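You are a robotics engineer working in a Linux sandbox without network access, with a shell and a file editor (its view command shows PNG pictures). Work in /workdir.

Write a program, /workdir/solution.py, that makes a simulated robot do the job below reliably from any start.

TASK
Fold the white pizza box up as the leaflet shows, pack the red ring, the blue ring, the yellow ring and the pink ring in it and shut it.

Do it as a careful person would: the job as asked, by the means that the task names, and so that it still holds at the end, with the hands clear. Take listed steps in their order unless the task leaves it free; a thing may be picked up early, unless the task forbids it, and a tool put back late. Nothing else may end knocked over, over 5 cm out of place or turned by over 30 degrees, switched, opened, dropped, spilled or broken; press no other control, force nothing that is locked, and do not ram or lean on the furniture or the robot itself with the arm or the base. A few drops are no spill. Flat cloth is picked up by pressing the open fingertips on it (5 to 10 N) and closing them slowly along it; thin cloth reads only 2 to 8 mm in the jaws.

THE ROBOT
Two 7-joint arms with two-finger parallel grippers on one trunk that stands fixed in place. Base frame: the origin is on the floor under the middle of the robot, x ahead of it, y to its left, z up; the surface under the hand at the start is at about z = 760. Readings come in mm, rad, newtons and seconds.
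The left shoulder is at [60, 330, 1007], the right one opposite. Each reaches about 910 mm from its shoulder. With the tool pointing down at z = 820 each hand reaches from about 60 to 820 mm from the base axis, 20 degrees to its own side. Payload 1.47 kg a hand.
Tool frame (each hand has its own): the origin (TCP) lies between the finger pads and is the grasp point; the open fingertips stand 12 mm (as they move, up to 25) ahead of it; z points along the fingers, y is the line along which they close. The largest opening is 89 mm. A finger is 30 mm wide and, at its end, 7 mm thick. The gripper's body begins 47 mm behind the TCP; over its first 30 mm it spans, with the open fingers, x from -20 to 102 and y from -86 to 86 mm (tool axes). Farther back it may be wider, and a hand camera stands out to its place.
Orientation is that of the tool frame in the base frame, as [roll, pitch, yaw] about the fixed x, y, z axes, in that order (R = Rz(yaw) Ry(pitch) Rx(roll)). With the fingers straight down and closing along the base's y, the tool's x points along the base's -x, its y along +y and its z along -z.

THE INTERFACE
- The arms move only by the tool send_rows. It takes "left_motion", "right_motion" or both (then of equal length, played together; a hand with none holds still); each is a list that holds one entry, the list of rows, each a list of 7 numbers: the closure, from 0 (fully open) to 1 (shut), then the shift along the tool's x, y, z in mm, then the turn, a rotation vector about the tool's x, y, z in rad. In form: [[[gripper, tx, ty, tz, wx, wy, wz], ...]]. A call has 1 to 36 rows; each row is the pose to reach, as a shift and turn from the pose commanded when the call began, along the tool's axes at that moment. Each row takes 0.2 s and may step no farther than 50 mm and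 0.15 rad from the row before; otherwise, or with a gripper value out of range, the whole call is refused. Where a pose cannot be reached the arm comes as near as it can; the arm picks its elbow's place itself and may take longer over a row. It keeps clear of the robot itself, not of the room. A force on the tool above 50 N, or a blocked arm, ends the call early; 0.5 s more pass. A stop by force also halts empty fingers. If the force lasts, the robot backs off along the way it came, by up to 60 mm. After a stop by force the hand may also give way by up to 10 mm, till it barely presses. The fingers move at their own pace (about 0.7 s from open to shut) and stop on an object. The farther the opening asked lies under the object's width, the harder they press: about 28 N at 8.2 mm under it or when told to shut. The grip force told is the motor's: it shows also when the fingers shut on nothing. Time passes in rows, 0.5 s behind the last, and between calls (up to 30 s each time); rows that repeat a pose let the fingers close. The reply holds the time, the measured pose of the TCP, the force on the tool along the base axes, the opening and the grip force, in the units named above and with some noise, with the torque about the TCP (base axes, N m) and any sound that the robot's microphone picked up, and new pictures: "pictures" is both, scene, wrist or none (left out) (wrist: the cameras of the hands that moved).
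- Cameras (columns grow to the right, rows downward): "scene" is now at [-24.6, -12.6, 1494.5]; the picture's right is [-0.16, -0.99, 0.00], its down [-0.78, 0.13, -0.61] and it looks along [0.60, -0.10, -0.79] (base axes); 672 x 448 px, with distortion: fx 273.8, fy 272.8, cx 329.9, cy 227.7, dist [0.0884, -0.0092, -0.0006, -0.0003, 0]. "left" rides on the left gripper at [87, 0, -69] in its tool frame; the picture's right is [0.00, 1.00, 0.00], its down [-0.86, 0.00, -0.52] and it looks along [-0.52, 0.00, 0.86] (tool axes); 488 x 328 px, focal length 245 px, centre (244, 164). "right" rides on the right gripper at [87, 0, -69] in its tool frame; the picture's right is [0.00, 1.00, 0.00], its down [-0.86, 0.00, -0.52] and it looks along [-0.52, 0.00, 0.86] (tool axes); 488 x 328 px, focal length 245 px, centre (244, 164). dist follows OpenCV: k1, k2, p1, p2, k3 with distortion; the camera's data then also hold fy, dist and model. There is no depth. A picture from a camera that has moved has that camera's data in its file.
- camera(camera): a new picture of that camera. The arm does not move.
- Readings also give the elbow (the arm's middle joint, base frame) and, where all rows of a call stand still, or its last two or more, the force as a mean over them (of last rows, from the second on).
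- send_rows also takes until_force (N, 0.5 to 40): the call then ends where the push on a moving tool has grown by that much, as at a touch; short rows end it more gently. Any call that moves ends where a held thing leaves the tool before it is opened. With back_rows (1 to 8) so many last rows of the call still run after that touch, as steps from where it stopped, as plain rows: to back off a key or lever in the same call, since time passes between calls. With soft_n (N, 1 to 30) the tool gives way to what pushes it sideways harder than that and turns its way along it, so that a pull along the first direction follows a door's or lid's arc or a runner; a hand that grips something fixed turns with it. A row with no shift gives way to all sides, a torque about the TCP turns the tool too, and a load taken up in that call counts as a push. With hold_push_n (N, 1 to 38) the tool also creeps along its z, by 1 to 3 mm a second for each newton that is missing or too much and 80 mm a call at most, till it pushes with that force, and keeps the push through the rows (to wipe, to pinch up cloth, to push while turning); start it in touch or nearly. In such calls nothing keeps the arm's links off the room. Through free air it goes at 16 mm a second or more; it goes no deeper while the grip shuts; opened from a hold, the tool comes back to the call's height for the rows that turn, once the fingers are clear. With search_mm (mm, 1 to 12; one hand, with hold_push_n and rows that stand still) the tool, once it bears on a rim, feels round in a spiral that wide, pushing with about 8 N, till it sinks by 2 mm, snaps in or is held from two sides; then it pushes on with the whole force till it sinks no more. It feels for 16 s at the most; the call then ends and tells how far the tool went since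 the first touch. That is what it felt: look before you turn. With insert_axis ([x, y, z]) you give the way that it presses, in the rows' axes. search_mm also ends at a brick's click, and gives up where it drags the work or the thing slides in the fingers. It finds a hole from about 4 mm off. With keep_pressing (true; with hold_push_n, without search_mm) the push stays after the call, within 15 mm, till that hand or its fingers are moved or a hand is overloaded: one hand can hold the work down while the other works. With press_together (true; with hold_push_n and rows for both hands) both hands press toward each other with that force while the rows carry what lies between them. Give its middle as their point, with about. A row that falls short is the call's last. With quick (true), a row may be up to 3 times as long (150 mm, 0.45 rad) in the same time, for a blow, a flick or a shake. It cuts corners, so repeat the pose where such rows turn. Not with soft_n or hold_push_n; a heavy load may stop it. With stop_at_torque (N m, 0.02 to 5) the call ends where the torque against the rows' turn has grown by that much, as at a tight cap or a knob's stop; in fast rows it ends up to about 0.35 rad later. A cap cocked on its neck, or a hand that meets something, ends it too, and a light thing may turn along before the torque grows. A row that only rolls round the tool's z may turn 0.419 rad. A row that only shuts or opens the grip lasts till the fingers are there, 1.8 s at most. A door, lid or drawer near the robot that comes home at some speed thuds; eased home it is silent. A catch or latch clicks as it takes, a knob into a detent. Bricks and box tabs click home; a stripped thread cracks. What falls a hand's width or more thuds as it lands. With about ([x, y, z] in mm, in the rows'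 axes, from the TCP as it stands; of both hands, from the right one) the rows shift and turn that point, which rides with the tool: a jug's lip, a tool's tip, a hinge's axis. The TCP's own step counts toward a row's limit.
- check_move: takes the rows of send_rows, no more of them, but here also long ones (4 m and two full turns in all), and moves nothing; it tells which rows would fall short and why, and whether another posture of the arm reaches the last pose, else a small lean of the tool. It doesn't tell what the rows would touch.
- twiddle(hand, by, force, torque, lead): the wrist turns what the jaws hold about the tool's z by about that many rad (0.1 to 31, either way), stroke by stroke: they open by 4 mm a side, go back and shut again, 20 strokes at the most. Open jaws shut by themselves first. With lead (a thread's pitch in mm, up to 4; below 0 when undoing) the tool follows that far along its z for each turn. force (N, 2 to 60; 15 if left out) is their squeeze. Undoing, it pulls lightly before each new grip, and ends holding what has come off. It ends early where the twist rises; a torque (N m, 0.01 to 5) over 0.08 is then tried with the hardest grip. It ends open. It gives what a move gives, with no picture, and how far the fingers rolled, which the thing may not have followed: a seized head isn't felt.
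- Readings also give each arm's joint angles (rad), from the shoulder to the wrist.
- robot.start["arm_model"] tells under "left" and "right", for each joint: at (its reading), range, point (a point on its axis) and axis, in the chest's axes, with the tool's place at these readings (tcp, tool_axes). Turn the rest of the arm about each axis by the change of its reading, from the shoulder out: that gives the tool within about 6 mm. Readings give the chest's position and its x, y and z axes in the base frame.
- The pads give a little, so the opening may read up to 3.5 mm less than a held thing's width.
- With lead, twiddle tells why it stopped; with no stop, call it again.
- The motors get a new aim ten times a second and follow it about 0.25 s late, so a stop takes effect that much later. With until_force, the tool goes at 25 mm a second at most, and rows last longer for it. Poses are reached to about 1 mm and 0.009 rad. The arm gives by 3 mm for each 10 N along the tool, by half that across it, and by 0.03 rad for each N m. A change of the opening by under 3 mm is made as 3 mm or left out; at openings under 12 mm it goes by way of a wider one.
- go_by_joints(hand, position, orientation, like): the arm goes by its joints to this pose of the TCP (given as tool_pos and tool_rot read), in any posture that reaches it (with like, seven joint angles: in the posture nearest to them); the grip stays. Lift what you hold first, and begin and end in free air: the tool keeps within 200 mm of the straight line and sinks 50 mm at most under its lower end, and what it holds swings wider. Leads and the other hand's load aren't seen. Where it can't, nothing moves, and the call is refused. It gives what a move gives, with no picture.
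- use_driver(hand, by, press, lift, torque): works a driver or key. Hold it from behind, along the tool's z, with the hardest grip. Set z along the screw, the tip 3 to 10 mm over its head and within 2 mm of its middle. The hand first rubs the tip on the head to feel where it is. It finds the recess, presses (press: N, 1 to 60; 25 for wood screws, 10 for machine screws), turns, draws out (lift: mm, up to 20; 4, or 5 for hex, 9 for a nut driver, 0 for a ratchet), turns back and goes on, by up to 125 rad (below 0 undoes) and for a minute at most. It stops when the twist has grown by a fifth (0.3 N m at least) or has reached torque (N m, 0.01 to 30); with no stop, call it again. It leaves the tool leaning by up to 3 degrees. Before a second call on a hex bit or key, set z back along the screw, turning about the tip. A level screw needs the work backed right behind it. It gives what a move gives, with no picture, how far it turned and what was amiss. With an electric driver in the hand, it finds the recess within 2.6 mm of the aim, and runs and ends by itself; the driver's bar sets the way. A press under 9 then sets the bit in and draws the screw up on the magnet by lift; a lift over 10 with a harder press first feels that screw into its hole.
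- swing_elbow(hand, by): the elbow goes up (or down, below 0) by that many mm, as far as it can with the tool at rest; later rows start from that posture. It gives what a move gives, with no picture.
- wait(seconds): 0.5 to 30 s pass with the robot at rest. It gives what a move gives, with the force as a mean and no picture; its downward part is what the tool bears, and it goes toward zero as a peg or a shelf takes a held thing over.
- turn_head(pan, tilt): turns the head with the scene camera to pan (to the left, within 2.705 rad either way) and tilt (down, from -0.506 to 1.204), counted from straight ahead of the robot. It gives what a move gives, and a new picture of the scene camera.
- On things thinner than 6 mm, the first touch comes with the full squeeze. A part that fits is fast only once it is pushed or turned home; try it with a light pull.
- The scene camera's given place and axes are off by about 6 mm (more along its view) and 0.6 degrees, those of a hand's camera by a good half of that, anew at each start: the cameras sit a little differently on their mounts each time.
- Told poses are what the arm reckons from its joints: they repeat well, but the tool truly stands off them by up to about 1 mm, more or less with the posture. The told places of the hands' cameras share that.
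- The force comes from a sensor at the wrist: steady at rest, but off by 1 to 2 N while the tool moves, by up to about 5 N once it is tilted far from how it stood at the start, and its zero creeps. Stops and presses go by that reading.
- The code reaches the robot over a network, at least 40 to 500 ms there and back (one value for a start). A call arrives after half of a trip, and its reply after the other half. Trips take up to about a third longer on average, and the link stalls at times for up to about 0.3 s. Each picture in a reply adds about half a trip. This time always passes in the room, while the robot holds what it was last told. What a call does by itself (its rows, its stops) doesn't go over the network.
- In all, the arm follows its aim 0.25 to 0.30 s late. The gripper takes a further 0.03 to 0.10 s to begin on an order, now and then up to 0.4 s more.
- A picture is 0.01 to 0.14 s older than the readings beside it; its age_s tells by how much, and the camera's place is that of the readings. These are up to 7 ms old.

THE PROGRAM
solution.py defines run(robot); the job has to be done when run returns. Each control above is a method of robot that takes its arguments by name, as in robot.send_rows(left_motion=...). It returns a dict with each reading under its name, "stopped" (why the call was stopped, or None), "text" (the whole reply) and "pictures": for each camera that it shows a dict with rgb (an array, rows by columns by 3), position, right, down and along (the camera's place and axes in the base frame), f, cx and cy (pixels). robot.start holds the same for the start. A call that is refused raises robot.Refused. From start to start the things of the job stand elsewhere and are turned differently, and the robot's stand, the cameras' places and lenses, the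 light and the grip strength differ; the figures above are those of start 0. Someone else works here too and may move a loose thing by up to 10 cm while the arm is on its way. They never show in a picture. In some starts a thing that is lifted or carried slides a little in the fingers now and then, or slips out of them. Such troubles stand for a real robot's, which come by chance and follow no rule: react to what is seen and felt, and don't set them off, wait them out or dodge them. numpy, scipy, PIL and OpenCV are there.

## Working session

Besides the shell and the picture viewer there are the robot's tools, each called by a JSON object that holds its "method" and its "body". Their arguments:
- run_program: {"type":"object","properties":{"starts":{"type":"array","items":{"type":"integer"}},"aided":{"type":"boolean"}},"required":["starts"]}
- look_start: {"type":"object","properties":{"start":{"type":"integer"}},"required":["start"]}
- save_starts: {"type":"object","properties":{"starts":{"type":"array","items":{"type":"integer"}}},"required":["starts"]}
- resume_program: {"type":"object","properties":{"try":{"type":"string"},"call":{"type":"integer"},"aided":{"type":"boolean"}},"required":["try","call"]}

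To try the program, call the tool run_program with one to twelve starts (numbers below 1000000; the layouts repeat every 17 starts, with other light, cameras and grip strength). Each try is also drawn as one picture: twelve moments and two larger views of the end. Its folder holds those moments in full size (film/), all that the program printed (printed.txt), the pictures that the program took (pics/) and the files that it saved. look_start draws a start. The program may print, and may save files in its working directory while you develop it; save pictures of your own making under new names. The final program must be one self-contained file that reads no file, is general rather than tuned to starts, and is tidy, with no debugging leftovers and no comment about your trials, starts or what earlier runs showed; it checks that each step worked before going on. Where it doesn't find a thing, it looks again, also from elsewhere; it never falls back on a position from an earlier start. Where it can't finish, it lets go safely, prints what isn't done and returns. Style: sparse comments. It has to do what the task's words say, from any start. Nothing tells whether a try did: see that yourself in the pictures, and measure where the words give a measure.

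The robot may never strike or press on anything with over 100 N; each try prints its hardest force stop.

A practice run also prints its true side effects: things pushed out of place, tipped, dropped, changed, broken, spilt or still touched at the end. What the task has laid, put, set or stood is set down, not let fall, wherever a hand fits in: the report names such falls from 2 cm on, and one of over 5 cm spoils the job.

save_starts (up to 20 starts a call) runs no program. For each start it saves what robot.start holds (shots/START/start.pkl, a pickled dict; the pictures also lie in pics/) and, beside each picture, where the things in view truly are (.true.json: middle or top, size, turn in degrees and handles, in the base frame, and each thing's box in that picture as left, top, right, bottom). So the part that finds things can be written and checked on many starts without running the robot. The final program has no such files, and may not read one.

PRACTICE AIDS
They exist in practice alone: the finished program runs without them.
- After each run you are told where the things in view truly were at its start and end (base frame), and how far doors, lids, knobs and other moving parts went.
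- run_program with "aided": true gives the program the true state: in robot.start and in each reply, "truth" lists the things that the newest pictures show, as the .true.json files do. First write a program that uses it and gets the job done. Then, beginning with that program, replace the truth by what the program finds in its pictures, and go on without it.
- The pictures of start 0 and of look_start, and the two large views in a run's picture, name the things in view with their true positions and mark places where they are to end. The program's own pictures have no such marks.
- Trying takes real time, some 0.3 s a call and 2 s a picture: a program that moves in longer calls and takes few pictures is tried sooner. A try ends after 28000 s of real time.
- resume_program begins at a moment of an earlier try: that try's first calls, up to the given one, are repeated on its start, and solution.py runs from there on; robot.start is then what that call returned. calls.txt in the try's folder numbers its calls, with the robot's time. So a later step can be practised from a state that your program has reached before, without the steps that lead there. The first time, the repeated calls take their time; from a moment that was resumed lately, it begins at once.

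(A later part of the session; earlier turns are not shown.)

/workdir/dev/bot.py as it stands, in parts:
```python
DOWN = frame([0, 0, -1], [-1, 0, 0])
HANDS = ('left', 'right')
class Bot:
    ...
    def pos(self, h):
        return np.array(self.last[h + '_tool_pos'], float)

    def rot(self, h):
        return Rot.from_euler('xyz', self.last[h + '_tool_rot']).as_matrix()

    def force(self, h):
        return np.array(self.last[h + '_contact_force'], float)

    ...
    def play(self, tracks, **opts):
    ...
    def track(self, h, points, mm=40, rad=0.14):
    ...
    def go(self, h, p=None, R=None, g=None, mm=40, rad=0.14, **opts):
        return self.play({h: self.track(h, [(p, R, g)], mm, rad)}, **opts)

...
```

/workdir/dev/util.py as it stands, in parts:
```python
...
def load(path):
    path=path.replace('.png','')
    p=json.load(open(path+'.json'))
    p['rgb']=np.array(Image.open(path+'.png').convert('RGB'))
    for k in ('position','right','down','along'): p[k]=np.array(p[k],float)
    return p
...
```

```bash
cd /workdir; cat > dev/kin.py <<'EOF'

J_POINT = np.array([[0, 0, 0], [0, 0, 0], [0, 0, 293], [52.5, 0, 293], [-25, 0, 635.5], [-25, 0, 635.5], [-101, 0, 732.5]], float)
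J_TCP = np.array([-101, 0, 882.3])
J_TOOL = np.diag([-1., -1, 1])
J_LO = np.array([-3.054, -2.024, -3.054, -0.052, -3.054, -1.658, -3.054])
J_HI = np.array([3.054, 2.059, 3.054, 3.159, 3.054, 3.106, 3.054])
SIDE = {'left': 1., 'right': -1.}

def fk(h, q):
    s = SIDE[h]
    R, t = np.eye(3), np.array([60, 330 * s, 1007.])
    pts, axes = [], []
    for i in range(7):
        c, n = np.cos(q[i]), np.sin(q[i])
        if i % 2:
            Ri, a = np.array([[c, 0, n], [0, 1, 0], [-n, 0, c]]), R[:, 1]
        else:
            Ri, a = np.array([[c, s * n, 0], [-s * n, c, 0], [0, 0, 1]]), -s * R[:, 2]
        pts.append(R @ J_POINT[i] + t); axes.append(a)
        t = t + R @ (J_POINT[i] - Ri @ J_POINT[i]); R = R @ Ri
    return R @ J_TCP + t, R @ J_TOOL, np.array(pts), np.array(axes)

def ik(h, p, R, q0, iters=60):
    q = np.array(q0, float)
    for _ in range(iters):
        pc, Rc, pts, axes = fk(h, q)
        e = np.r_[(p - pc) / 300, Rot.from_matrix(R @ Rc.T).as_rotvec()]
        if np.abs(e).max() < 1e-4:
            return q
        J = np.vstack([np.cross(axes, pc - pts).T / 300, axes.T])
        dq = J.T @ np.linalg.solve(J @ J.T + 1e-3 * np.eye(6), e)
        q = np.clip(q + dq * min(1, 0.5 / np.abs(dq).max()), J_LO, J_HI)
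    return None

def posture_cost(h, q):
    _, _, pts, axes = fk(h, q)
    margin = np.minimum(q - J_LO, J_HI - q)
    bulge = pts[3] + SIDE[h] * axes[3] * 70
    out = max(SIDE[h] * bulge[1], SIDE[h] * pts[3][1])
    c = np.sum(np.maximum(0, 0.6 - margin) ** 2) * 10 + 0.3 * q[2] ** 2 + 0.1 * q[4] ** 2
    c += (max(0, out - 350) / 30) ** 2 * (h == 'right') + (max(0, 1100 - pts[3][2]) / 50) ** 2
    return c

def posture(h, p, R):
    best = []
    rel = p - [60, 330 * SIDE[h], 0]
    az = -SIDE[h] * np.arctan2(rel[1], rel[0])
    for sw in (-0.8, -0.4, 0, 0.4, 0.8):
        for q7 in (-2., 0, 2.):
            q = ik(h, p, R, [az - sw, 0.4, sw, 1.5, 0, 1.2, q7], 30)
            if q is not None:
                best.append((posture_cost(h, q), q))
    return min(best, key=lambda b: b[0])[1] if best else None
EOF
cat > dev/dbg.py <<'EOF'

LOG=open('log.txt','w')
np.set_printoptions(suppress=True,linewidth=200)
def log(*a):
    print(*[np.round(x,1) if isinstance(x,(np.ndarray,float)) else x for x in a],file=LOG,flush=True)
def rx(a): return Rot.from_rotvec([np.radians(a),0,0]).as_matrix()
def ry(a): return Rot.from_rotvec([0,np.radians(a),0]).as_matrix()
def rz(a): return Rot.from_rotvec([0,0,np.radians(a)]).as_matrix()
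def notes(r):
    return [l for l in r['text'].split('\n') if not any(l.startswith(k) for k in ('t:','left_','right_','chest','head','left joints','right joints','stops so'))]
def truth(r):
    T={t['name'].replace('white pizza box','').strip() or 'box':t for t in r.get('truth',[])}
    return T
def angles(r):
    T=truth(r)
    s=' '.join(f"{n}={t['now']:.0f}" for n,t in T.items() if 'now' in t and abs(t['now'])>0.5)
    if 'box' in T: s+=f" | box {T['box']['centre']} yaw {T['box']['yaw']} tilt {T['box']['tilt']}"
    return s
def jump(b,h,p,R):
    q=posture(h,np.asarray(p,float),R)
    b.last=b.robot.go_by_joints(hand=h,position=[float(x) for x in p],orientation=[float(x) for x in Rot.from_matrix(R).as_euler('xyz')],like=[float(x) for x in q])
    b.p[h],b.R[h]=np.asarray(p,float),R
    log('jump',h,np.round(q,2).tolist(),b.last[h+'_joint angles'],b.pos(h)-p,notes(b.last))
def tool(phi,lean=0,to=0):
    """camera azimuth phi; hand leaning by lean degrees toward azimuth to"""
    R=rz(phi-180)@DOWN
    ax=np.array([-np.sin(np.radians(to)),np.cos(np.radians(to)),0])
    return Rot.from_rotvec(ax*np.radians(lean)).as_matrix()@R
EOF
cat > dev/t3.py <<'EOF'

def run(robot):
    b = Bot(robot)
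    T=truth(robot.start)
    c=np.array(T['box']['centre']);c[2]=760
    ax=T['front wall']['axis']; yaw=np.degrees(np.arctan2(-ax[1],-ax[0])); Y=rz(yaw)
    B=lambda u,v,w: c+Y@np.array([u,v,w],float)
    def loc(h): return Y.T@(b.pos(h)+b.rot(h)[:,2]*24.8-c)
    def tip(h,uvw,R=None,**o):
        R=b.R[h] if R is None else Y@R
        return b.go(h,B(*uvw)-R[:,2]*24.8,R,**o)
    def see(tag):
        r=robot.camera(camera='scene'); log(tag,angles(r))
    b.play({'left':b.track('left',[(B(-140,120,200),None,1)]),'right':b.track('right',[(B(-30,-200,250),None,1)])})
    R=Y@tool(0,30,-70); jump(b,'right',B(20,-40,70),R)
    R=Y@tool(270); jump(b,'left',B(-135,20,70),R)
    tip('right',(20,-20,15)); r=tip('right',(20,-20,-5),mm=2,until_force=8); log(loc('right'),b.force('right'))
    r=b.go('right',b.p['right']-[0,0,2.5]); log(loc('right'),b.force('right'))
    tip('left',(-135,20,8)); r=tip('left',(-135,20,-5),mm=1,until_force=2); log(loc('left'),b.force('left'))
    w0=loc('left')[2]+0.3
    tip('left',(-135,20,w0)); r=tip('left',(-120,20,w0),mm=1,until_force=3); log(loc('left'),b.force('left'),b.force('right'))
    u0=loc('left')[0]
    for a in (0,3,6,10,15,20,30,45,60):
        t=np.radians(a)
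        r=tip('left',(u0+1.0+47.7*(1-np.cos(t)),20,w0+47.7*np.sin(t)*(1 if a<40 else 0.85)),mm=2); log(a,loc('left'),b.force('left'),b.force('right'))
        if a in (6,15,30,60): see(a)
    tip('left',(-135,20,30),mm=5); see('released 60')
    tip('left',(-76.5-1.5-5.5,20,30),mm=5); log(loc('left'),b.force('left'),b.force('right')); see('90')
    tip('left',(-135,20,30),mm=5); see('released 90')
    robot.wait(seconds=10); see('10 s later')
    for uu in (-70,-55):
        tip('left',(uu,20,30),mm=5); log(loc('left'),b.force('left'),b.force('right')); see(uu)
        tip('left',(-135,20,30),mm=5); see('released')
    robot.wait(seconds=10); see('10 s later')
EOF
cat dev/base.py dev/bot.py dev/kin.py dev/dbg.py dev/t3.py > solution.py; python3 - <<'EOF'
import os; os.chdir('/tmp')
exec(open('/workdir/solution.py').read())
import pickle,time
s=pickle.load(open('/workdir/shots/5/start.pkl','rb'))
for h in HANDS: print(fk(h,s[h+'_joint angles'])[0],s[h+'_tool_pos'],fk(h,s[h+'_joint angles'])[2][3],s[h+'_elbow'])
t=time.time()
print(posture('right',np.array([515,60,830.]),tool(0,30,-70)),posture('left',np.array([360,130,830.]),tool(270)),time.time()-t)
EOF
```

```text
[ 441.11129879  140.35898642 1027.49931474] [440.9, 140.2, 1027.4] [  65.2122632   340.73490541 1304.42703999] [65.1, 341.1, 1304.0]
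[ 435.00208727 -309.84786015 1099.75283143] [435.1, -309.8, 1099.9] [  28.25866265 -204.31831697 1274.95867602] [28.0, -203.9, 1274.8]
[0.46211135 0.5425471  0.11816707 1.78715043 0.64532031 0.80835487 0.10761757] [ 0.52388078 -0.12056134  0.06527919  2.61796046  0.01307664  0.64397646 -0.99256745] 0.03382563591003418
```

{"method": "run_program", "body": {"starts": [2], "aided": true}}

```text
start 2: the program ran to its end; ended at 88 s after 41 calls; force stops 0; side effects: ring box is still touched; picture: runs/004_start2/film.png
truly, at the start (base frame, mm): white pizza box middle [496.0, 101.0, 761.0], turned -4.0 degrees; red ring middle [596.0, -242.0, 780.0], turned 81.0 degrees; white pizza box inside top [496.0, 103.0, 763.0], turned -4.0 degrees; blue ring middle [610.0, -159.0, 780.0], turned 81.0 degrees; yellow ring middle [512.0, -229.0, 780.0], turned 81.0 degrees; pink ring middle [526.0, -145.0, 780.0], turned 81.0 degrees; white pizza box left side middle [395.0, 108.0, 761.0], turned to 0.0 degrees (shut 90.0, open 0.0); white pizza box left front ear middle [389.0, 5.0, 761.0], turned to -0.0 degrees (shut 90.0, open 0.0); white pizza box left back ear middle [402.0, 208.0, 761.0], turned to 0.0 degrees (shut 90.0, open 0.0); white pizza box front wall middle [489.0, 1.0, 761.0], turned to -0.0 degrees (shut 90.0, open 0.0); white pizza box back wall middle [502.0, 202.0, 761.0], turned to -0.0 degrees (shut 90.0, open 0.0); white pizza box wall top middle [487.0, -27.0, 761.0], turned to -0.0 degrees (shut 90.0, open 0.0); white pizza box inner wall middle [485.0, -54.0, 761.0], turned to -0.0 degrees (shut 90.0, open 0.0); white pizza box left lid wing middle [419.0, 306.0, 761.0], turned to 0.0 degrees (shut 90.0, open 0.0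); white pizza box right side middle [596.0, 95.0, 761.0], turned to 0.0 degrees (shut 90.0, open 0.0); white pizza box lid middle [508.0, 297.0, 761.0], turned to -0.0 degrees (shut 90.0, open 0.0)
truly, at the end (base frame, mm): white pizza box middle [497.0, 101.0, 761.0], turned -4.0 degrees; red ring middle [596.0, -242.0, 780.0], turned 81.0 degrees; white pizza box inside top [497.0, 103.0, 763.0], turned -4.0 degrees; blue ring middle [610.0, -159.0, 780.0], turned 81.0 degrees; yellow ring middle [512.0, -229.0, 780.0], turned 81.0 degrees; pink ring middle [526.0, -145.0, 780.0], turned 81.0 degrees; white pizza box left side middle [397.0, 108.0, 761.0], turned to 0.0 degrees (shut 90.0, open 0.0); white pizza box front wall middle [490.0, 1.0, 761.0], turned to 0.0 degrees (shut 90.0, open 0.0); white pizza box right side middle [597.0, 94.0, 762.0], turned to 0.0 degrees (shut 90.0, open 0.0); white pizza box wall top middle [488.0, -27.0, 761.0], turned to -0.0 degrees (shut 90.0, open 0.0); white pizza box left back ear middle [404.0, 208.0, 762.0], turned to 0.0 degrees (shut 90.0, open 0.0); white pizza box right front ear middle [590.0, -8.0, 762.0], turned to 0.0 degrees (shut 90.0, open 0.0); white pizza box inner wall middle [486.0, -53.0, 761.0], turned to 0.0 degrees (shut 90.0, open 0.0); white pizza box back wall middle [504.0, 202.0, 761.0], turned to 0.0 degrees (shut 90.0, open 0.0); white pizza box left front ear middle [389.0, 6.0, 761.0], turned to -0.0 degrees (shut 90.0, open 0.0); white pizza box right back ear middle [604.0, 194.0, 762.0], turned to 0.0 degrees (shut 90.0, open 0.0)
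truly, parts that move: white pizza box left side turns from 90 (shut) to 0 (open) degrees: 0 at the start, 0 to 0 on the way, 0 at the end; white pizza box left front ear turns from 90 (shut) to 0 (open) degrees: -0 at the start, -0 to -0 on the way, -0 at the end; white pizza box left back ear turns from 90 (shut) to 0 (open) degrees: 0 at the start, 0 to 0 on the way, 0 at the end; white pizza box front wall turns from 90 (shut) to 0 (open) degrees: -0 at the start, -0 to -0 on the way, 0 at the end; white pizza box back wall turns from 90 (shut) to 0 (open) degrees: -0 at the start, -0 to -0 on the way, 0 at the end; white pizza box wall top turns from 90 (shut) to 0 (open) degrees: -0 at the start, -0 to -0 on the way, -0 at the end; white pizza box inner wall turns from 90 (shut) to 0 (open) degrees: -0 at the start, -0 to -0 on the way, 0 at the end; white pizza box left lid wing turns from 90 (shut) to 0 (open) degrees: 0 at the start, 0 to 0 on the way, 0 at the end
```

```bash
cd /workdir; d=$(ls -d runs/* | tail -1); cat $d/log.txt | cut -c1-260
```

```text
jump right [0.47, 0.52, 0.12, 1.83, 0.67, 0.75, 0.15] [0.496, 0.517, 0.089, 1.827, 0.689, 0.764, 0.134] [-0.1  0.4  0.7] []
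jump left [0.65, -0.11, -0.06, 2.61, -0.01, 0.64, -1.05] [0.593, -0.108, -0.01, 2.606, -0.003, 0.649, -1.058] [ 0.5 -0.3 -0.2] []
[ 20.4 -19.6   6.9] [-0.1  0.1  2.1]
[ 20.4 -19.7   6.4] [-0.6  0.7  4.6]
[-134.9   20.3   -0.3] [-0.1  0.2  1. ]
[-130.2   19.7   -0.2] [-0.1 -0.1 -0.3] [0.3 0.6 1. ]
0 [-129.5   20.6    0.1] [-1.1 -0.1  0.5] [-0.1  0.1  1.2]
3 [-128.8   20.3    2.6] [ 0.   0.  -0.1] [ 0.  -0.1  0.7]
6 [-129.4   20.8    5. ] [ 0.2 -0.1  0.1] [-0.1  0.   0.5]
6  | box [497.0, 101.0, 762.0] yaw -4.0 tilt 0
10 [-128.4   20.3    8.4] [ 0.1 -0.3  0. ] [-0.2  0.   0.6]
15 [-127.5   20.6   13. ] [ 0.3 -0.2 -0.1] [-0.1  0.   0.6]
15  | box [497.0, 101.0, 762.0] yaw -4.0 tilt 0
20 [-126.8   20.3   16.6] [ 0.2  0.1 -0.2] [-0.1  0.   0.6]
30 [-122.9   19.6   24.2] [ 0.1 -0.2 -0.1] [-0.2  0.1  0.6]
30  | box [497.0, 101.0, 762.0] yaw -4.0 tilt 0
45 [-115.6   19.7   28.7] [ 0.  -0.1 -0.3] [-0.3  0.1  0.5]
60 [-105.8   19.8   35.3] [ 0.1 -0.1 -0.1] [-0.2 -0.1  0.5]
60  | box [497.0, 101.0, 761.0] yaw -4.0 tilt 0
released 60  | box [497.0, 101.0, 761.0] yaw -4.0 tilt 0
[-84.2  20.1  30.5] [ 0.  -0.1  0.1] [-0.2  0.2  0.6]
90  | box [497.0, 101.0, 761.0] yaw -4.0 tilt 0
released 90  | box [497.0, 101.0, 761.0] yaw -4.0 tilt 0
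10 s later  | box [497.0, 101.0, 761.0] yaw -4.0 tilt 0
[-70.   20.3  29.8] [-0.2 -0.1 -0.1] [-0.4  0.2  0.5]
-70  | box [497.0, 101.0, 761.0] yaw -4.0 tilt 0
released  | box [497.0, 101.0, 761.0] yaw -4.0 tilt 0
[-54.9  20.   30.1] [-0.2  0.   0.1] [-0.3 -0.1  0.6]
-55  | box [497.0, 101.0, 761.0] yaw -4.0 tilt 0
released  | box [497.0, 101.0, 761.0] yaw -4.0 tilt 0
10 s later  | box [497.0, 101.0, 761.0] yaw -4.0 tilt 0
```

```bash
cd /workdir; cat > dev/t3.py <<'EOF'

def run(robot):
    b = Bot(robot)
    T=truth(robot.start)
    c=np.array(T['box']['centre']);c[2]=760
    ax=T['front wall']['axis']; yaw=np.degrees(np.arctan2(-ax[1],-ax[0])); Y=rz(yaw)
    B=lambda u,v,w: c+Y@np.array([u,v,w],float)
    def loc(h): return Y.T@(b.pos(h)+b.rot(h)[:,2]*24.8-c)
    def tip(h,uvw,R=None,**o):
        R=b.R[h] if R is None else Y@R
        return b.go(h,B(*uvw)-R[:,2]*24.8,R,**o)
    def see(tag):
        r=robot.camera(camera='scene'); log(tag,angles(r))
    b.play({'left':b.track('left',[(B(-140,120,200),None,1)]),'right':b.track('right',[(B(-30,-200,250),None,1)])})
    R=Y@tool(0,25,-70); jump(b,'right',B(20,-30,70),R)
    R=Y@tool(270); jump(b,'left',B(-135,20,70),R)
    tip('right',(20,-20,12)); r=tip('right',(20,-20,-5),mm=2,until_force=3); log(loc('right'),b.force('right'))
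    h='right'
    try:
        r=b.play({h:[(b.p[h],b.R[h],1)]*6},hold_push_n=20,keep_pressing=True,insert_axis=[float(x) for x in b.R[h].T@[0,0,-1]])
    except robot.Refused as e:
        log('refused',e)
        r=b.play({h:[(b.p[h],b.R[h],1)]*6},hold_push_n=20,keep_pressing=True)
    log(loc('right'),b.force('right'),notes(r))
    tip('left',(-135,20,8)); r=tip('left',(-135,20,-5),mm=1,until_force=2); log(loc('left'),b.force('left'),b.force('right'),notes(r))
    w0=loc('left')[2]+0.3
    tip('left',(-135,20,w0)); r=tip('left',(-120,20,w0),mm=1,until_force=3); log(loc('left'),b.force('left'),b.force('right'),notes(r))
    u0=loc('left')[0]
    for a in (0,2,4,6,10,15,20,30,45,60):
        t=np.radians(a)
        r=tip('left',(u0+1.5+47.7*(1-np.cos(t)),20,w0+47.7*np.sin(t)*(1 if a<40 else 0.85)),mm=2); log(a,loc('left'),b.force('left'),b.force('right'))
        if a in (6,15,30,60): see(a)
    if abs(b.force('left')[0])<0.3 and 'left side' not in angles(robot.camera(camera='scene')): return
    tip('left',(-135,20,30),mm=5); see('released 60')
    tip('left',(-76.5-1.5-5.5,20,30),mm=5); log(loc('left'),b.force('left'),b.force('right')); see('90')
    tip('left',(-135,20,30),mm=5); see('released 90')
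    robot.wait(seconds=5); see('5 s later')
    for uu in (-70,-55):
        tip('left',(uu,20,30),mm=5); log(loc('left'),b.force('left'),b.force('right')); see(uu)
        tip('left',(-135,20,30),mm=5); see('released')
    robot.wait(seconds=5); see('5 s later')
EOF
cat dev/base.py dev/bot.py dev/kin.py dev/dbg.py dev/t3.py > solution.py
```

```text
(no output)
```

{"method": "run_program", "body": {"starts": [2], "aided": true}}

```text
start 2: the program ran to its end; ended at 38 s after 25 calls; force stops 0; side effects: ring box is still touched; picture: runs/005_start2/film.png
truly, at the start (base frame, mm): white pizza box middle [496.0, 101.0, 761.0], turned -4.0 degrees; red ring middle [596.0, -242.0, 780.0], turned 81.0 degrees; white pizza box inside top [496.0, 103.0, 763.0], turned -4.0 degrees; blue ring middle [610.0, -159.0, 780.0], turned 81.0 degrees; yellow ring middle [512.0, -229.0, 780.0], turned 81.0 degrees; pink ring middle [526.0, -145.0, 780.0], turned 81.0 degrees; white pizza box left side middle [395.0, 108.0, 761.0], turned to 0.0 degrees (shut 90.0, open 0.0); white pizza box left front ear middle [389.0, 5.0, 761.0], turned to -0.0 degrees (shut 90.0, open 0.0); white pizza box left back ear middle [402.0, 208.0, 761.0], turned to 0.0 degrees (shut 90.0, open 0.0); white pizza box front wall middle [489.0, 1.0, 761.0], turned to -0.0 degrees (shut 90.0, open 0.0); white pizza box back wall middle [502.0, 202.0, 761.0], turned to -0.0 degrees (shut 90.0, open 0.0); white pizza box wall top middle [487.0, -27.0, 761.0], turned to -0.0 degrees (shut 90.0, open 0.0); white pizza box inner wall middle [485.0, -54.0, 761.0], turned to -0.0 degrees (shut 90.0, open 0.0); white pizza box left lid wing middle [419.0, 306.0, 761.0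], turned to 0.0 degrees (shut 90.0, open 0.0); white pizza box right side middle [596.0, 95.0, 761.0], turned to 0.0 degrees (shut 90.0, open 0.0); white pizza box lid middle [508.0, 297.0, 761.0], turned to -0.0 degrees (shut 90.0, open 0.0)
truly, at the end (base frame, mm): white pizza box middle [497.0, 102.0, 761.0], turned -4.0 degrees; red ring middle [596.0, -242.0, 780.0], turned 81.0 degrees; white pizza box inside top [497.0, 104.0, 763.0], turned -4.0 degrees; blue ring middle [610.0, -159.0, 780.0], turned 81.0 degrees; yellow ring middle [512.0, -229.0, 780.0], turned 81.0 degrees; pink ring middle [526.0, -145.0, 780.0], turned 81.0 degrees; white pizza box left side middle [396.0, 108.0, 761.0], turned to 0.0 degrees (shut 90.0, open 0.0); white pizza box front wall middle [490.0, 1.0, 761.0], turned to 0.0 degrees (shut 90.0, open 0.0); white pizza box right side middle [597.0, 95.0, 761.0], turned to 0.0 degrees (shut 90.0, open 0.0); white pizza box left back ear middle [403.0, 208.0, 761.0], turned to 0.0 degrees (shut 90.0, open 0.0); white pizza box wall top middle [488.0, -26.0, 762.0], turned to -0.0 degrees (shut 90.0, open 0.0); white pizza box right front ear middle [590.0, -7.0, 762.0], turned to 0.0 degrees (shut 90.0, open 0.0); white pizza box inner wall middle [487.0, -53.0, 762.0], turned to -0.0 degrees (shut 90.0, open 0.0); white pizza box back wall middle [503.0, 202.0, 761.0], turned to 0.0 degrees (shut 90.0, open 0.0); white pizza box left front ear middle [390.0, 6.0, 762.0], turned to -0.0 degrees (shut 90.0, open 0.0); white pizza box right back ear middle [603.0, 195.0, 761.0], turned to 0.0 degrees (shut 90.0, open 0.0)
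truly, parts that move: white pizza box left side turns from 90 (shut) to 0 (open) degrees: 0 at the start, 0 to 0 on the way, 0 at the end; white pizza box left front ear turns from 90 (shut) to 0 (open) degrees: -0 at the start, -0 to -0 on the way, -0 at the end; white pizza box left back ear turns from 90 (shut) to 0 (open) degrees: 0 at the start, 0 to 0 on the way, 0 at the end; white pizza box front wall turns from 90 (shut) to 0 (open) degrees: -0 at the start, -0 to -0 on the way, 0 at the end; white pizza box back wall turns from 90 (shut) to 0 (open) degrees: -0 at the start, -0 to -0 on the way, 0 at the end; white pizza box wall top turns from 90 (shut) to 0 (open) degrees: -0 at the start, -0 to -0 on the way, -0 at the end; white pizza box inner wall turns from 90 (shut) to 0 (open) degrees: -0 at the start, -0 to -0 on the way, -0 at the end; white pizza box left lid wing turns from 90 (shut) to 0 (open) degrees: 0 at the start, 0 to 0 on the way, 0 at the end
```

```bash
cd /workdir; d=$(ls -d runs/* | tail -1); cat $d/log.txt | cut -c1-360
```

```text
jump right [0.54, 0.53, 0.08, 1.79, 0.56, 0.75, 0.28] [0.56, 0.534, 0.058, 1.787, 0.574, 0.756, 0.271] [ 0.2  0.4 -0.6] []
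jump left [0.65, -0.11, -0.06, 2.61, -0.01, 0.64, -1.05] [0.583, -0.112, -0.003, 2.609, 0.005, 0.648, -1.068] [0.2 0.5 0. ] []
[ 20.6 -19.7   6.5] [0.  0.1 0.6]
[ 21.  -19.2   4.7] [-6.9 -5.9 19.3] []
[-135.9   20.2   -0.2] [ 0.   0.1 -0.1] [-6.4 -5.3 18.9] ["stopped in row 10 (left hand): the force on the tool changed by as much as was asked; the commanded pose now lies on the row's line, as far along as the tool got"]
[-132.    19.6    0. ] [ 0.  -0.2 -0.1] [-6.  -5.1 18.7] ["stopped in row 5 (left hand): the force on the tool changed by as much as was asked; the commanded pose now lies on the row's line, as far along as the tool got"]
0 [-130.3   20.     0.7] [-1.2 -0.3  0.7] [-5.7 -4.9 18.3]
2 [-130.3   20.1    2. ] [-0.1 -0.3 -0.1] [-5.7 -4.9 18.5]
4 [-130.5   20.5    3.6] [ 0.1 -0.3 -0.1] [-7.5 -6.4 20.7]
6 [-130.6   20.3    5. ] [ 0.2 -0.1 -0.1] [-7.3 -6.3 20.7]
6  | box [496.0, 102.0, 761.0] yaw -4.0 tilt 0
10 [-129.4   20.7    7.7] [ 0.3 -0.2  0.2] [-7.  -5.9 20.5]
15 [-128.5   21.2   12.2] [ 0.1 -0.2  0.1] [-6.8 -5.9 20.5]
15  | box [496.0, 102.0, 761.0] yaw -4.0 tilt 0
20 [-127.4   21.    16.2] [-0.1 -0.2  0. ] [-6.6 -5.6 20.5]
30 [-123.6   20.9   24. ] [ 0.1 -0.1 -0.1] [-6.5 -5.3 20.1]
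30  | box [496.0, 102.0, 761.0] yaw -4.0 tilt 0
45 [-115.8   21.1   28.5] [ 0.  -0.1  0. ] [-6.  -5.3 19.8]
60 [-105.7   21.1   35.3] [ 0.  -0.1 -0.2] [-5.9 -5.1 19.8]
60  | box [496.0, 102.0, 761.0] yaw -4.0 tilt 0
```

```bash
cd /workdir; python3 - <<'EOF'
s=open('dev/t3.py').read()
i=s.index("    w0=loc('left')[2]+0.3"); j=s.index("    if abs(b.force")
s=s[:i]+'''    w0=loc('left')[2]+0.7
    tip('left',(-135,20,w0))
    for u0 in np.arange(-131,-122,0.7):
        tip('left',(u0,20,w0)); log(u0,loc('left'),b.force('left'),b.force('right'))
        if b.force('left')[0]<-5: break
    for a in (1,2,3,4,6,10,15,20,30,45,60):
        t=np.radians(a)
        r=tip('left',(u0+47.7*(1-np.cos(t)),20,w0+47.7*np.sin(t)*(1 if a<40 else 0.85)),mm=2); log(a,loc('left'),b.force('left'),b.force('right'))
        if a in (6,15,30,60): see(a)
'''+s[j:]
open('dev/t3.py','w').write(s)
EOF
cat dev/base.py dev/bot.py dev/kin.py dev/dbg.py dev/t3.py > solution.py
```

```text
(no output)
```

{"method": "run_program", "body": {"starts": [2], "aided": true}}

```text
start 2: the program ran to its end; ended at 52 s after 38 calls; force stops 0; side effects: ring box is still touched; picture: runs/006_start2/film.png
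truly, at the start (base frame, mm): white pizza box middle [496.0, 101.0, 761.0], turned -4.0 degrees; red ring middle [596.0, -242.0, 780.0], turned 81.0 degrees; white pizza box inside top [496.0, 103.0, 763.0], turned -4.0 degrees; blue ring middle [610.0, -159.0, 780.0], turned 81.0 degrees; yellow ring middle [512.0, -229.0, 780.0], turned 81.0 degrees; pink ring middle [526.0, -145.0, 780.0], turned 81.0 degrees; white pizza box left side middle [395.0, 108.0, 761.0], turned to 0.0 degrees (shut 90.0, open 0.0); white pizza box left front ear middle [389.0, 5.0, 761.0], turned to -0.0 degrees (shut 90.0, open 0.0); white pizza box left back ear middle [402.0, 208.0, 761.0], turned to 0.0 degrees (shut 90.0, open 0.0); white pizza box front wall middle [489.0, 1.0, 761.0], turned to -0.0 degrees (shut 90.0, open 0.0); white pizza box back wall middle [502.0, 202.0, 761.0], turned to -0.0 degrees (shut 90.0, open 0.0); white pizza box wall top middle [487.0, -27.0, 761.0], turned to -0.0 degrees (shut 90.0, open 0.0); white pizza box inner wall middle [485.0, -54.0, 761.0], turned to -0.0 degrees (shut 90.0, open 0.0); white pizza box left lid wing middle [419.0, 306.0, 761.0], turned to 0.0 degrees (shut 90.0, open 0.0); white pizza box right side middle [596.0, 95.0, 761.0], turned to 0.0 degrees (shut 90.0, open 0.0); white pizza box lid middle [508.0, 297.0, 761.0], turned to -0.0 degrees (shut 90.0, open 0.0)
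truly, at the end (base frame, mm): white pizza box middle [497.0, 102.0, 761.0], turned -4.0 degrees; red ring middle [596.0, -242.0, 780.0], turned 81.0 degrees; white pizza box inside top [497.0, 104.0, 763.0], turned -4.0 degrees; blue ring middle [610.0, -159.0, 780.0], turned 81.0 degrees; yellow ring middle [512.0, -229.0, 780.0], turned 81.0 degrees; pink ring middle [526.0, -145.0, 780.0], turned 81.0 degrees; white pizza box left side middle [396.0, 108.0, 761.0], turned to 0.0 degrees (shut 90.0, open 0.0); white pizza box front wall middle [490.0, 1.0, 761.0], turned to 0.0 degrees (shut 90.0, open 0.0); white pizza box right side middle [597.0, 96.0, 761.0], turned to 0.0 degrees (shut 90.0, open 0.0); white pizza box left back ear middle [403.0, 208.0, 762.0], turned to 0.0 degrees (shut 90.0, open 0.0); white pizza box wall top middle [489.0, -26.0, 762.0], turned to -0.0 degrees (shut 90.0, open 0.0); white pizza box right front ear middle [591.0, -7.0, 762.0], turned to 0.0 degrees (shut 90.0, open 0.0); white pizza box inner wall middle [487.0, -53.0, 762.0], turned to -0.0 degrees (shut 90.0, open 0.0); white pizza box back wall middle [503.0, 202.0, 761.0], turned to 0.0 degrees (shut 90.0, open 0.0); white pizza box left front ear middle [390.0, 6.0, 762.0], turned to 0.0 degrees (shut 90.0, open 0.0); white pizza box right back ear middle [603.0, 196.0, 762.0], turned to 0.0 degrees (shut 90.0, open 0.0)
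truly, parts that move: white pizza box left side turns from 90 (shut) to 0 (open) degrees: 0 at the start, 0 to 0 on the way, 0 at the end; white pizza box left front ear turns from 90 (shut) to 0 (open) degrees: -0 at the start, -0 to -0 on the way, 0 at the end; white pizza box left back ear turns from 90 (shut) to 0 (open) degrees: 0 at the start, 0 to 0 on the way, 0 at the end; white pizza box front wall turns from 90 (shut) to 0 (open) degrees: -0 at the start, -0 to -0 on the way, 0 at the end; white pizza box back wall turns from 90 (shut) to 0 (open) degrees: -0 at the start, -0 to -0 on the way, 0 at the end; white pizza box wall top turns from 90 (shut) to 0 (open) degrees: -0 at the start, -0 to -0 on the way, -0 at the end; white pizza box inner wall turns from 90 (shut) to 0 (open) degrees: -0 at the start, -0 to -0 on the way, -0 at the end; white pizza box left lid wing turns from 90 (shut) to 0 (open) degrees: 0 at the start, 0 to 0 on the way, 0 at the end
```

```bash
cd /workdir; d=$(ls -d runs/* | tail -1); tail -n +6 $d/log.txt | cut -c1-360
```

```text
-131.0 [-130.8   20.7    0.1] [0.  0.  0.1] [-7.  -5.6 19.6]
-130.3 [-130.1   20.4    1. ] [-0.3  0.1  0.8] [-6.7 -5.6 19.5]
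-129.6 [-129.8   20.2    1. ] [-1.4  0.5  2.9] [-6.3 -5.4 19.3]
-128.9 [-129.3   20.1    1.7] [-2.2 -0.4  4. ] [-6.1 -5.2 18.9]
-128.2 [-128.9   20.     1.9] [-2.7  1.4  5.3] [-6.1 -5.1 19. ]
-127.5 [-127.5   19.9    2.3] [-3.2  0.   5.3] [-6.1 -5.  19. ]
-126.8 [-127.1   19.9    2.4] [-2.9 -0.2  4.9] [-5.9 -5.  19.1]
-126.1 [-126.7   19.8    2.2] [-3.  -0.2  4.9] [-5.8 -4.9 18.9]
-125.4 [-125.    20.     2.5] [-2.9  0.1  5.3] [-5.8 -4.8 18.9]
-124.7 [-125.    20.     2.4] [-2.9 -0.1  5.3] [-5.7 -4.7 18.8]
-124.0 [-123.7   19.8    2.7] [-2.7 -0.1  4.7] [-5.4 -4.6 18.6]
-123.3 [-123.6   19.8    2.6] [-2.5  0.1  4.6] [-5.6 -4.5 18.6]
-122.6 [-123.2   19.9    2.7] [-2.5 -0.2  4.6] [-5.4 -4.5 18.8]
1 [-122.6   19.9    2.6] [-2.4 -0.2  4.6] [-5.3 -4.5 18.7]
2 [-122.2   20.1    2.6] [-0.6 -1.1  1.7] [-5.4 -4.3 18.7]
3 [-122.5   20.7    2.9] [0.  0.1 0.3] [-5.3 -4.4 18.7]
4 [-122.4   20.4    3.1] [-0.3 -0.1 -0.6] [-5.5 -4.5 19.1]
6 [-121.9   19.8    5.4] [ 0.  -0.2 -0.1] [-5.1 -4.1 18.6]
6  | box [496.0, 102.0, 761.0] yaw -4.0 tilt 0
10 [-121.4   20.3    8.8] [0.1 0.  0. ] [-5.3 -4.5 19.6]
15 [-120.    19.7   13.3] [0.2 0.1 0.1] [-5.2 -4.2 19.6]
15  | box [496.0, 102.0, 761.0] yaw -4.0 tilt 0
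20 [-119.3   20.5   16.7] [ 0.1 -0.2 -0.2] [-5.1 -4.4 19.7]
30 [-116.    20.7   24. ] [ 0.   0.  -0.1] [-5.  -4.1 19.5]
30  | box [497.0, 102.0, 761.0] yaw -4.0 tilt 0
45 [-107.7   20.9   29.2] [-0.1  0.   0. ] [-4.9 -4.1 19.6]
60 [-98.8  20.2  35.5] [-0.1  0.   0. ] [-4.7 -4.  19.5]
60  | box [497.0, 102.0, 761.0] yaw -4.0 tilt 0
```

```bash
cd /workdir
cat > dev/t3.py <<'EOF'

def run(robot):
    b = Bot(robot)
    T=truth(robot.start)
    c=np.array(T['box']['centre']);c[2]=760
    ax=T['front wall']['axis']; yaw=np.degrees(np.arctan2(-ax[1],-ax[0])); Y=rz(yaw)
    B=lambda u,v,w: c+Y@np.array([u,v,w],float)
    off={'left':np.array([0,0,24.8]),'right':np.array([0,0,24.8])}
    def loc(h): return Y.T@(b.pos(h)+b.rot(h)@off[h]-c)
    def tip(h,uvw,R=None,**o):
        R=b.R[h] if R is None else Y@R
        return b.go(h,B(*uvw)-R@off[h],R,**o)
    def see(tag):
        r=robot.camera(camera='scene'); log(tag,angles(r)); return r
    b.play({'left':b.track('left',[(B(-140,120,200),None,1)]),'right':b.track('right',[(B(-30,-200,250),None,1)])})
    R=Y@tool(0,25,-90); jump(b,'right',B(30,-45,70),R)
    tip('right',(30,-40,12)); r=tip('right',(30,-40,-5),mm=2,until_force=3); log(loc('right'),b.force('right'))
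    h='right'
    r=b.play({h:[(b.p[h],b.R[h],1)]*6},hold_push_n=20,keep_pressing=True,insert_axis=[float(x) for x in b.R[h].T@[0,0,-1]])
    log(loc('right'),b.force('right'),notes(r))
    def lift(u1,v,top):
        tip('left',(u1-6,v,8)); r=tip('left',(u1-6,v,-5),mm=1,until_force=2); log('table',loc('left'),b.force('left'))
        w0=loc('left')[2]+0.4
        tip('left',(u1-5,v,w0))
        for u0 in np.arange(u1-1.5,u1+5,0.8):
            tip('left',(u0,v,w0)); log(u0,loc('left'),b.force('left'))
            if b.force('left')[0]<-4: break
        for a in (1.5,3,5,10,15,30):
            t=np.radians(a)
            r=tip('left',(u0+top*(1-np.cos(t)),v,w0+top*np.sin(t)),mm=2); log(a,loc('left'),b.force('left'))
            if a in (15,): see(a)
        see(30)
        tip('left',(u1-5,v,25),mm=5); return see('released')
    R=Y@tool(180); jump(b,'left',B(-150,40,70),R)
    off['left']=np.array([-15.3,0,24.8])
    lift(-124.2,40,47.7)
    tip('left',(-130,40,60))
    b.go('left',g=0.2)
    R=Y@tool(90,7,180); off['left']=np.array([0,-35.4,18.8])
    if (R@[0,1,0])[0]<0: off['left'][1]*=-1
    jump(b,'left',B(-135,40,60)-R@off['left'],R)
    lift(-124.2,40,47.7)
    tip('left',(-130,40,60))
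EOF
cat dev/base.py dev/bot.py dev/kin.py dev/dbg.py dev/t3.py > solution.py
```

```text
(no output)
```

{"method": "run_program", "body": {"starts": [2], "aided": true}}

```text
start 2: the program ran to its end; ended at 72 s after 50 calls; force stops 0; side effects: ring box is still touched; picture: runs/007_start2/film.png
truly, at the start (base frame, mm): white pizza box middle [496.0, 101.0, 761.0], turned -4.0 degrees; red ring middle [596.0, -242.0, 780.0], turned 81.0 degrees; white pizza box inside top [496.0, 103.0, 763.0], turned -4.0 degrees; blue ring middle [610.0, -159.0, 780.0], turned 81.0 degrees; yellow ring middle [512.0, -229.0, 780.0], turned 81.0 degrees; pink ring middle [526.0, -145.0, 780.0], turned 81.0 degrees; white pizza box left side middle [395.0, 108.0, 761.0], turned to 0.0 degrees (shut 90.0, open 0.0); white pizza box left front ear middle [389.0, 5.0, 761.0], turned to -0.0 degrees (shut 90.0, open 0.0); white pizza box left back ear middle [402.0, 208.0, 761.0], turned to 0.0 degrees (shut 90.0, open 0.0); white pizza box front wall middle [489.0, 1.0, 761.0], turned to -0.0 degrees (shut 90.0, open 0.0); white pizza box back wall middle [502.0, 202.0, 761.0], turned to -0.0 degrees (shut 90.0, open 0.0); white pizza box wall top middle [487.0, -27.0, 761.0], turned to -0.0 degrees (shut 90.0, open 0.0); white pizza box inner wall middle [485.0, -54.0, 761.0], turned to -0.0 degrees (shut 90.0, open 0.0); white pizza box left lid wing middle [419.0, 306.0, 761.0], turned to 0.0 degrees (shut 90.0, open 0.0); white pizza box right side middle [596.0, 95.0, 761.0], turned to 0.0 degrees (shut 90.0, open 0.0); white pizza box lid middle [508.0, 297.0, 761.0], turned to -0.0 degrees (shut 90.0, open 0.0)
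truly, at the end (base frame, mm): white pizza box middle [498.0, 103.0, 761.0], turned -4.0 degrees; red ring middle [596.0, -242.0, 780.0], turned 81.0 degrees; white pizza box inside top [498.0, 104.0, 763.0], turned -4.0 degrees; blue ring middle [610.0, -159.0, 780.0], turned 81.0 degrees; yellow ring middle [512.0, -229.0, 780.0], turned 81.0 degrees; pink ring middle [526.0, -145.0, 780.0], turned 81.0 degrees; white pizza box front wall middle [491.0, 2.0, 761.0], turned to 0.0 degrees (shut 90.0, open 0.0); white pizza box wall top middle [489.0, -25.0, 762.0], turned to -0.0 degrees (shut 90.0, open 0.0); white pizza box right side middle [598.0, 96.0, 761.0], turned to 0.0 degrees (shut 90.0, open 0.0); white pizza box left side middle [398.0, 110.0, 762.0], turned to 0.2 degrees (shut 90.0, open 0.0); white pizza box right front ear middle [591.0, -6.0, 762.0], turned to 0.0 degrees (shut 90.0, open 0.0); white pizza box left back ear middle [405.0, 210.0, 762.0], turned to 0.0 degrees (shut 90.0, open 0.0); white pizza box inner wall middle [487.0, -52.0, 762.0], turned to -0.0 degrees (shut 90.0, open 0.0); white pizza box back wall middle [505.0, 203.0, 761.0], turned to 0.0 degrees (shut 90.0, open 0.0); white pizza box left front ear middle [391.0, 8.0, 762.0], turned to 0.0 degrees (shut 90.0, open 0.0); white pizza box right back ear middle [605.0, 196.0, 762.0], turned to 0.0 degrees (shut 90.0, open 0.0)
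truly, parts that move: white pizza box left side turns from 90 (shut) to 0 (open) degrees: 0 at the start, 0 to 3.5 on the way, 0.2 at the end; white pizza box left front ear turns from 90 (shut) to 0 (open) degrees: -0 at the start, -0 to -0 on the way, 0 at the end; white pizza box left back ear turns from 90 (shut) to 0 (open) degrees: 0 at the start, 0 to 0 on the way, 0 at the end; white pizza box front wall turns from 90 (shut) to 0 (open) degrees: -0 at the start, -0 to -0 on the way, 0 at the end; white pizza box back wall turns from 90 (shut) to 0 (open) degrees: -0 at the start, -0 to -0 on the way, 0 at the end; white pizza box wall top turns from 90 (shut) to 0 (open) degrees: -0 at the start, -0 to -0 on the way, -0 at the end; white pizza box inner wall turns from 90 (shut) to 0 (open) degrees: -0 at the start, -0 to -0 on the way, -0 at the end; white pizza box left lid wing turns from 90 (shut) to 0 (open) degrees: 0 at the start, 0 to 0 on the way, -0 at the end
```

```bash
cd /workdir; d=$(ls -d runs/* | tail -1); tail -n +2 $d/log.txt | cut -c1-360
```

```text
[ 30.6 -40.3   4.4] [0.  0.  0.5]
[ 30.8 -40.    3.1] [-7.6 -6.5 19.9] []
jump left [0.97, -0.21, -0.43, 2.69, -0.14, 0.65, -2.55] [0.942, -0.202, -0.405, 2.684, -0.129, 0.649, -2.564] [-0.5 -0.1  0.1] []
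table [-131.2   39.8   -0.2] [0.1 0.  0. ]
-125.7 [-125.4   39.8    0.6] [ 0.   0.1 -0.1]
-124.9 [-124.2   40.1    0. ] [0.1 0.2 0.1]
-124.1 [-123.9   40.     0.4] [-1.2  0.1  0.1]
-123.3 [-123.9   40.     0.4] [-2.3  0.8  0. ]
-122.5 [-123.8   40.     0.4] [-4.2  1.3  1.1]
1.5 [-123.5   40.2    0.9] [-3.4  0.8 -0.4]
3 [-123.3   40.5    1.2] [-3.3  0.8 -0.7]
5 [-123.    40.7    3. ] [-3.2  0.8 -1.2]
10 [-120.6   39.9    8.5] [ 0.   0.1 -0.1]
15 [-120.3   39.5   12.6] [ 0.2 -0.3 -0.1]
15 left side=1 | box [497.0, 102.0, 761.0] yaw -4.0 tilt 0
30 [-115.7   40.3   24.2] [ 0.2 -0.1 -0.1]
30 left side=1 | box [497.0, 102.0, 761.0] yaw -4.0 tilt 0
released left side=1 | box [497.0, 102.0, 761.0] yaw -4.0 tilt 0
jump left [0.51, -0.14, 0.0, 2.63, -0.1, 0.55, 2.09] [0.442, -0.141, 0.072, 2.63, -0.079, 0.546, 2.077] [-0.3  0.1  0.1] []
table [-130.3   39.8    0.4] [ 0.   0.  -0.1]
-125.7 [-125.7   40.1    0.8] [ 0.  -0.3 -0.2]
-124.9 [-125.7   40.     0.9] [-0.2 -0.1 -0.1]
-124.1 [-123.9   40.6    0.5] [-0.1 -0.1 -0.1]
-123.3 [-123.6   40.1    0.9] [-0.1 -0.1 -0.1]
-122.5 [-122.8   40.7    1. ] [ 0.  -0.3  0. ]
-121.7 [-122.4   40.5    1.1] [-0.9 -0.1 -0.1]
-120.9 [-122.1   40.7    0.3] [-2.   0.6  0. ]
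-120.1 [-121.7   40.7    0.2] [-3.6  1.2  0.3]
-119.3 [-121.6   40.8    0.2] [-4.   1.2  0.7]
1.5 [-121.4   40.5    0.8] [-4.9  1.1 -0.4]
3 [-121.4   40.7    2.3] [-3.5  0.7 -0.6]
5 [-121.5   40.6    3.4] [-3.3  0.7 -1.3]
10 [-118.9   39.4    9.5] [ 0.  -0.1 -0.2]
15 [-117.7   40.3   13.2] [-0.1 -0.2 -0.1]
15  | box [498.0, 103.0, 761.0] yaw -4.0 tilt 0
30 [-112.8   40.3   24.2] [-0.1  0.  -0.1]
30  | box [498.0, 103.0, 761.0] yaw -4.0 tilt 0
released  | box [498.0, 103.0, 761.0] yaw -4.0 tilt 0
```

```bash
cd /workdir; python3 - <<'EOF'
s=open('dev/t3.py').read()
s=s.replace("np.arange(u1-1.5,u1+5,0.8)","np.arange(u1+1,u1+10,1.3)").replace("[0]<-4: break","[0]<-9: break").replace("hold_push_n=20","hold_push_n=30")
s=s.replace("(1.5,3,5,10,15,30)","(1.5,3,5,7,10,15,22,30)").replace("w0=loc('left')[2]+0.4","w0=loc('left')[2]+0.1")
s=s.replace("    lift(-124.2,40,47.7)\n    tip('left',(-130,40,60))\n    b.go","""    def crease():
        if abs(F[0])<0.5: return False
        for uu in (-95,-77.8,-65,-50):
            tip('left',(-130,40,25),mm=8)
            tip('left',(uu,40,25),mm=8); log(loc('left'),b.force('left')); see(uu)
            tip('left',(-130,40,25),mm=8); see('released')
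        robot.wait(seconds=5); see('5 s later')
        return True
    lift(-124.2,40,47.7)
    if crease(): return
    tip('left',(-130,40,60))
    b.go""")
s=s.replace("        see(30)\n","        see(30); F[:]=b.force('left')\n        if abs(F[0])<0.5: return\n        tip('left',(-105,v,30),mm=3); log(loc('left'),b.force('left')); see('more')\n").replace("    def lift(","    F=np.zeros(3)\n    def lift(")
s=s.rstrip()[:-len("tip('left',(-130,40,60))")]+"crease()\n"
open('dev/t3.py','w').write(s)
EOF
cat dev/base.py dev/bot.py dev/kin.py dev/dbg.py dev/t3.py > solution.py
```

```text
(no output)
```

{"method": "run_program", "body": {"starts": [2], "aided": true}}

```text
start 2: the program ran to its end; ended at 71 s after 48 calls; force stops 0; side effects: ring box is still touched; picture: runs/008_start2/film.png
truly, at the start (base frame, mm): white pizza box middle [496.0, 101.0, 761.0], turned -4.0 degrees; red ring middle [596.0, -242.0, 780.0], turned 81.0 degrees; white pizza box inside top [496.0, 103.0, 763.0], turned -4.0 degrees; blue ring middle [610.0, -159.0, 780.0], turned 81.0 degrees; yellow ring middle [512.0, -229.0, 780.0], turned 81.0 degrees; pink ring middle [526.0, -145.0, 780.0], turned 81.0 degrees; white pizza box left side middle [395.0, 108.0, 761.0], turned to 0.0 degrees (shut 90.0, open 0.0); white pizza box left front ear middle [389.0, 5.0, 761.0], turned to -0.0 degrees (shut 90.0, open 0.0); white pizza box left back ear middle [402.0, 208.0, 761.0], turned to 0.0 degrees (shut 90.0, open 0.0); white pizza box front wall middle [489.0, 1.0, 761.0], turned to -0.0 degrees (shut 90.0, open 0.0); white pizza box back wall middle [502.0, 202.0, 761.0], turned to -0.0 degrees (shut 90.0, open 0.0); white pizza box wall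 top middle [487.0, -27.0, 761.0], turned to -0.0 degrees (shut 90.0, open 0.0); white pizza box inner wall middle [485.0, -54.0, 761.0], turned to -0.0 degrees (shut 90.0, open 0.0); white pizza box left lid wing middle [419.0, 306.0, 761.0], turned to 0.0 degrees (shut 90.0, open 0.0); white pizza box right side middle [596.0, 95.0, 761.0], turned to 0.0 degrees (shut 90.0, open 0.0); white pizza box lid middle [508.0, 297.0, 761.0], turned to -0.0 degrees (shut 90.0, open 0.0)
truly, at the end (base frame, mm): white pizza box middle [501.0, 104.0, 761.0], turned -4.0 degrees; red ring middle [596.0, -242.0, 780.0], turned 81.0 degrees; white pizza box inside top [501.0, 105.0, 763.0], turned -4.0 degrees; blue ring middle [610.0, -159.0, 780.0], turned 81.0 degrees; yellow ring middle [512.0, -229.0, 780.0], turned 81.0 degrees; pink ring middle [526.0, -145.0, 780.0], turned 81.0 degrees; white pizza box left side middle [400.0, 111.0, 761.0], turned to 0.0 degrees (shut 90.0, open 0.0); white pizza box front wall middle [493.0, 3.0, 762.0], turned to 0.1 degrees (shut 90.0, open 0.0); white pizza box left back ear middle [408.0, 211.0, 762.0], turned to 0.0 degrees (shut 90.0, open 0.0); white pizza box wall top middle [491.0, -24.0, 762.0], turned to -0.0 degrees (shut 90.0, open 0.0); white pizza box right side middle [601.0, 96.0, 761.0], turned to 0.0 degrees (shut 90.0, open 0.0); white pizza box right front ear middle [593.0, -6.0, 762.0], turned to 0.0 degrees (shut 90.0, open 0.0); white pizza box inner wall middle [489.0, -51.0, 762.0], turned to -0.0 degrees (shut 90.0, open 0.0); white pizza box back wall middle [508.0, 204.0, 761.0], turned to 0.0 degrees (shut 90.0, open 0.0); white pizza box left front ear middle [393.0, 9.0, 761.0], turned to 0.0 degrees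 (shut 90.0, open 0.0); white pizza box right back ear middle [608.0, 196.0, 762.0], turned to 0.0 degrees (shut 90.0, open 0.0)
truly, parts that move: white pizza box left side turns from 90 (shut) to 0 (open) degrees: 0 at the start, 0 to 11 on the way, 0 at the end; white pizza box left front ear turns from 90 (shut) to 0 (open) degrees: -0 at the start, -0 to -0 on the way, 0 at the end; white pizza box left back ear turns from 90 (shut) to 0 (open) degrees: 0 at the start, 0 to 0 on the way, 0 at the end; white pizza box front wall turns from 90 (shut) to 0 (open) degrees: -0 at the start, -0 to 0.1 on the way, 0.1 at the end; white pizza box back wall turns from 90 (shut) to 0 (open) degrees: -0 at the start, -0 to -0 on the way, 0 at the end; white pizza box wall top turns from 90 (shut) to 0 (open) degrees: -0 at the start, -0 to -0 on the way, -0 at the end; white pizza box inner wall turns from 90 (shut) to 0 (open) degrees: -0 at the start, -0 to -0 on the way, -0 at the end; white pizza box left lid wing turns from 90 (shut) to 0 (open) degrees: 0 at the start, 0 to 0 on the way, -0 at the end
```

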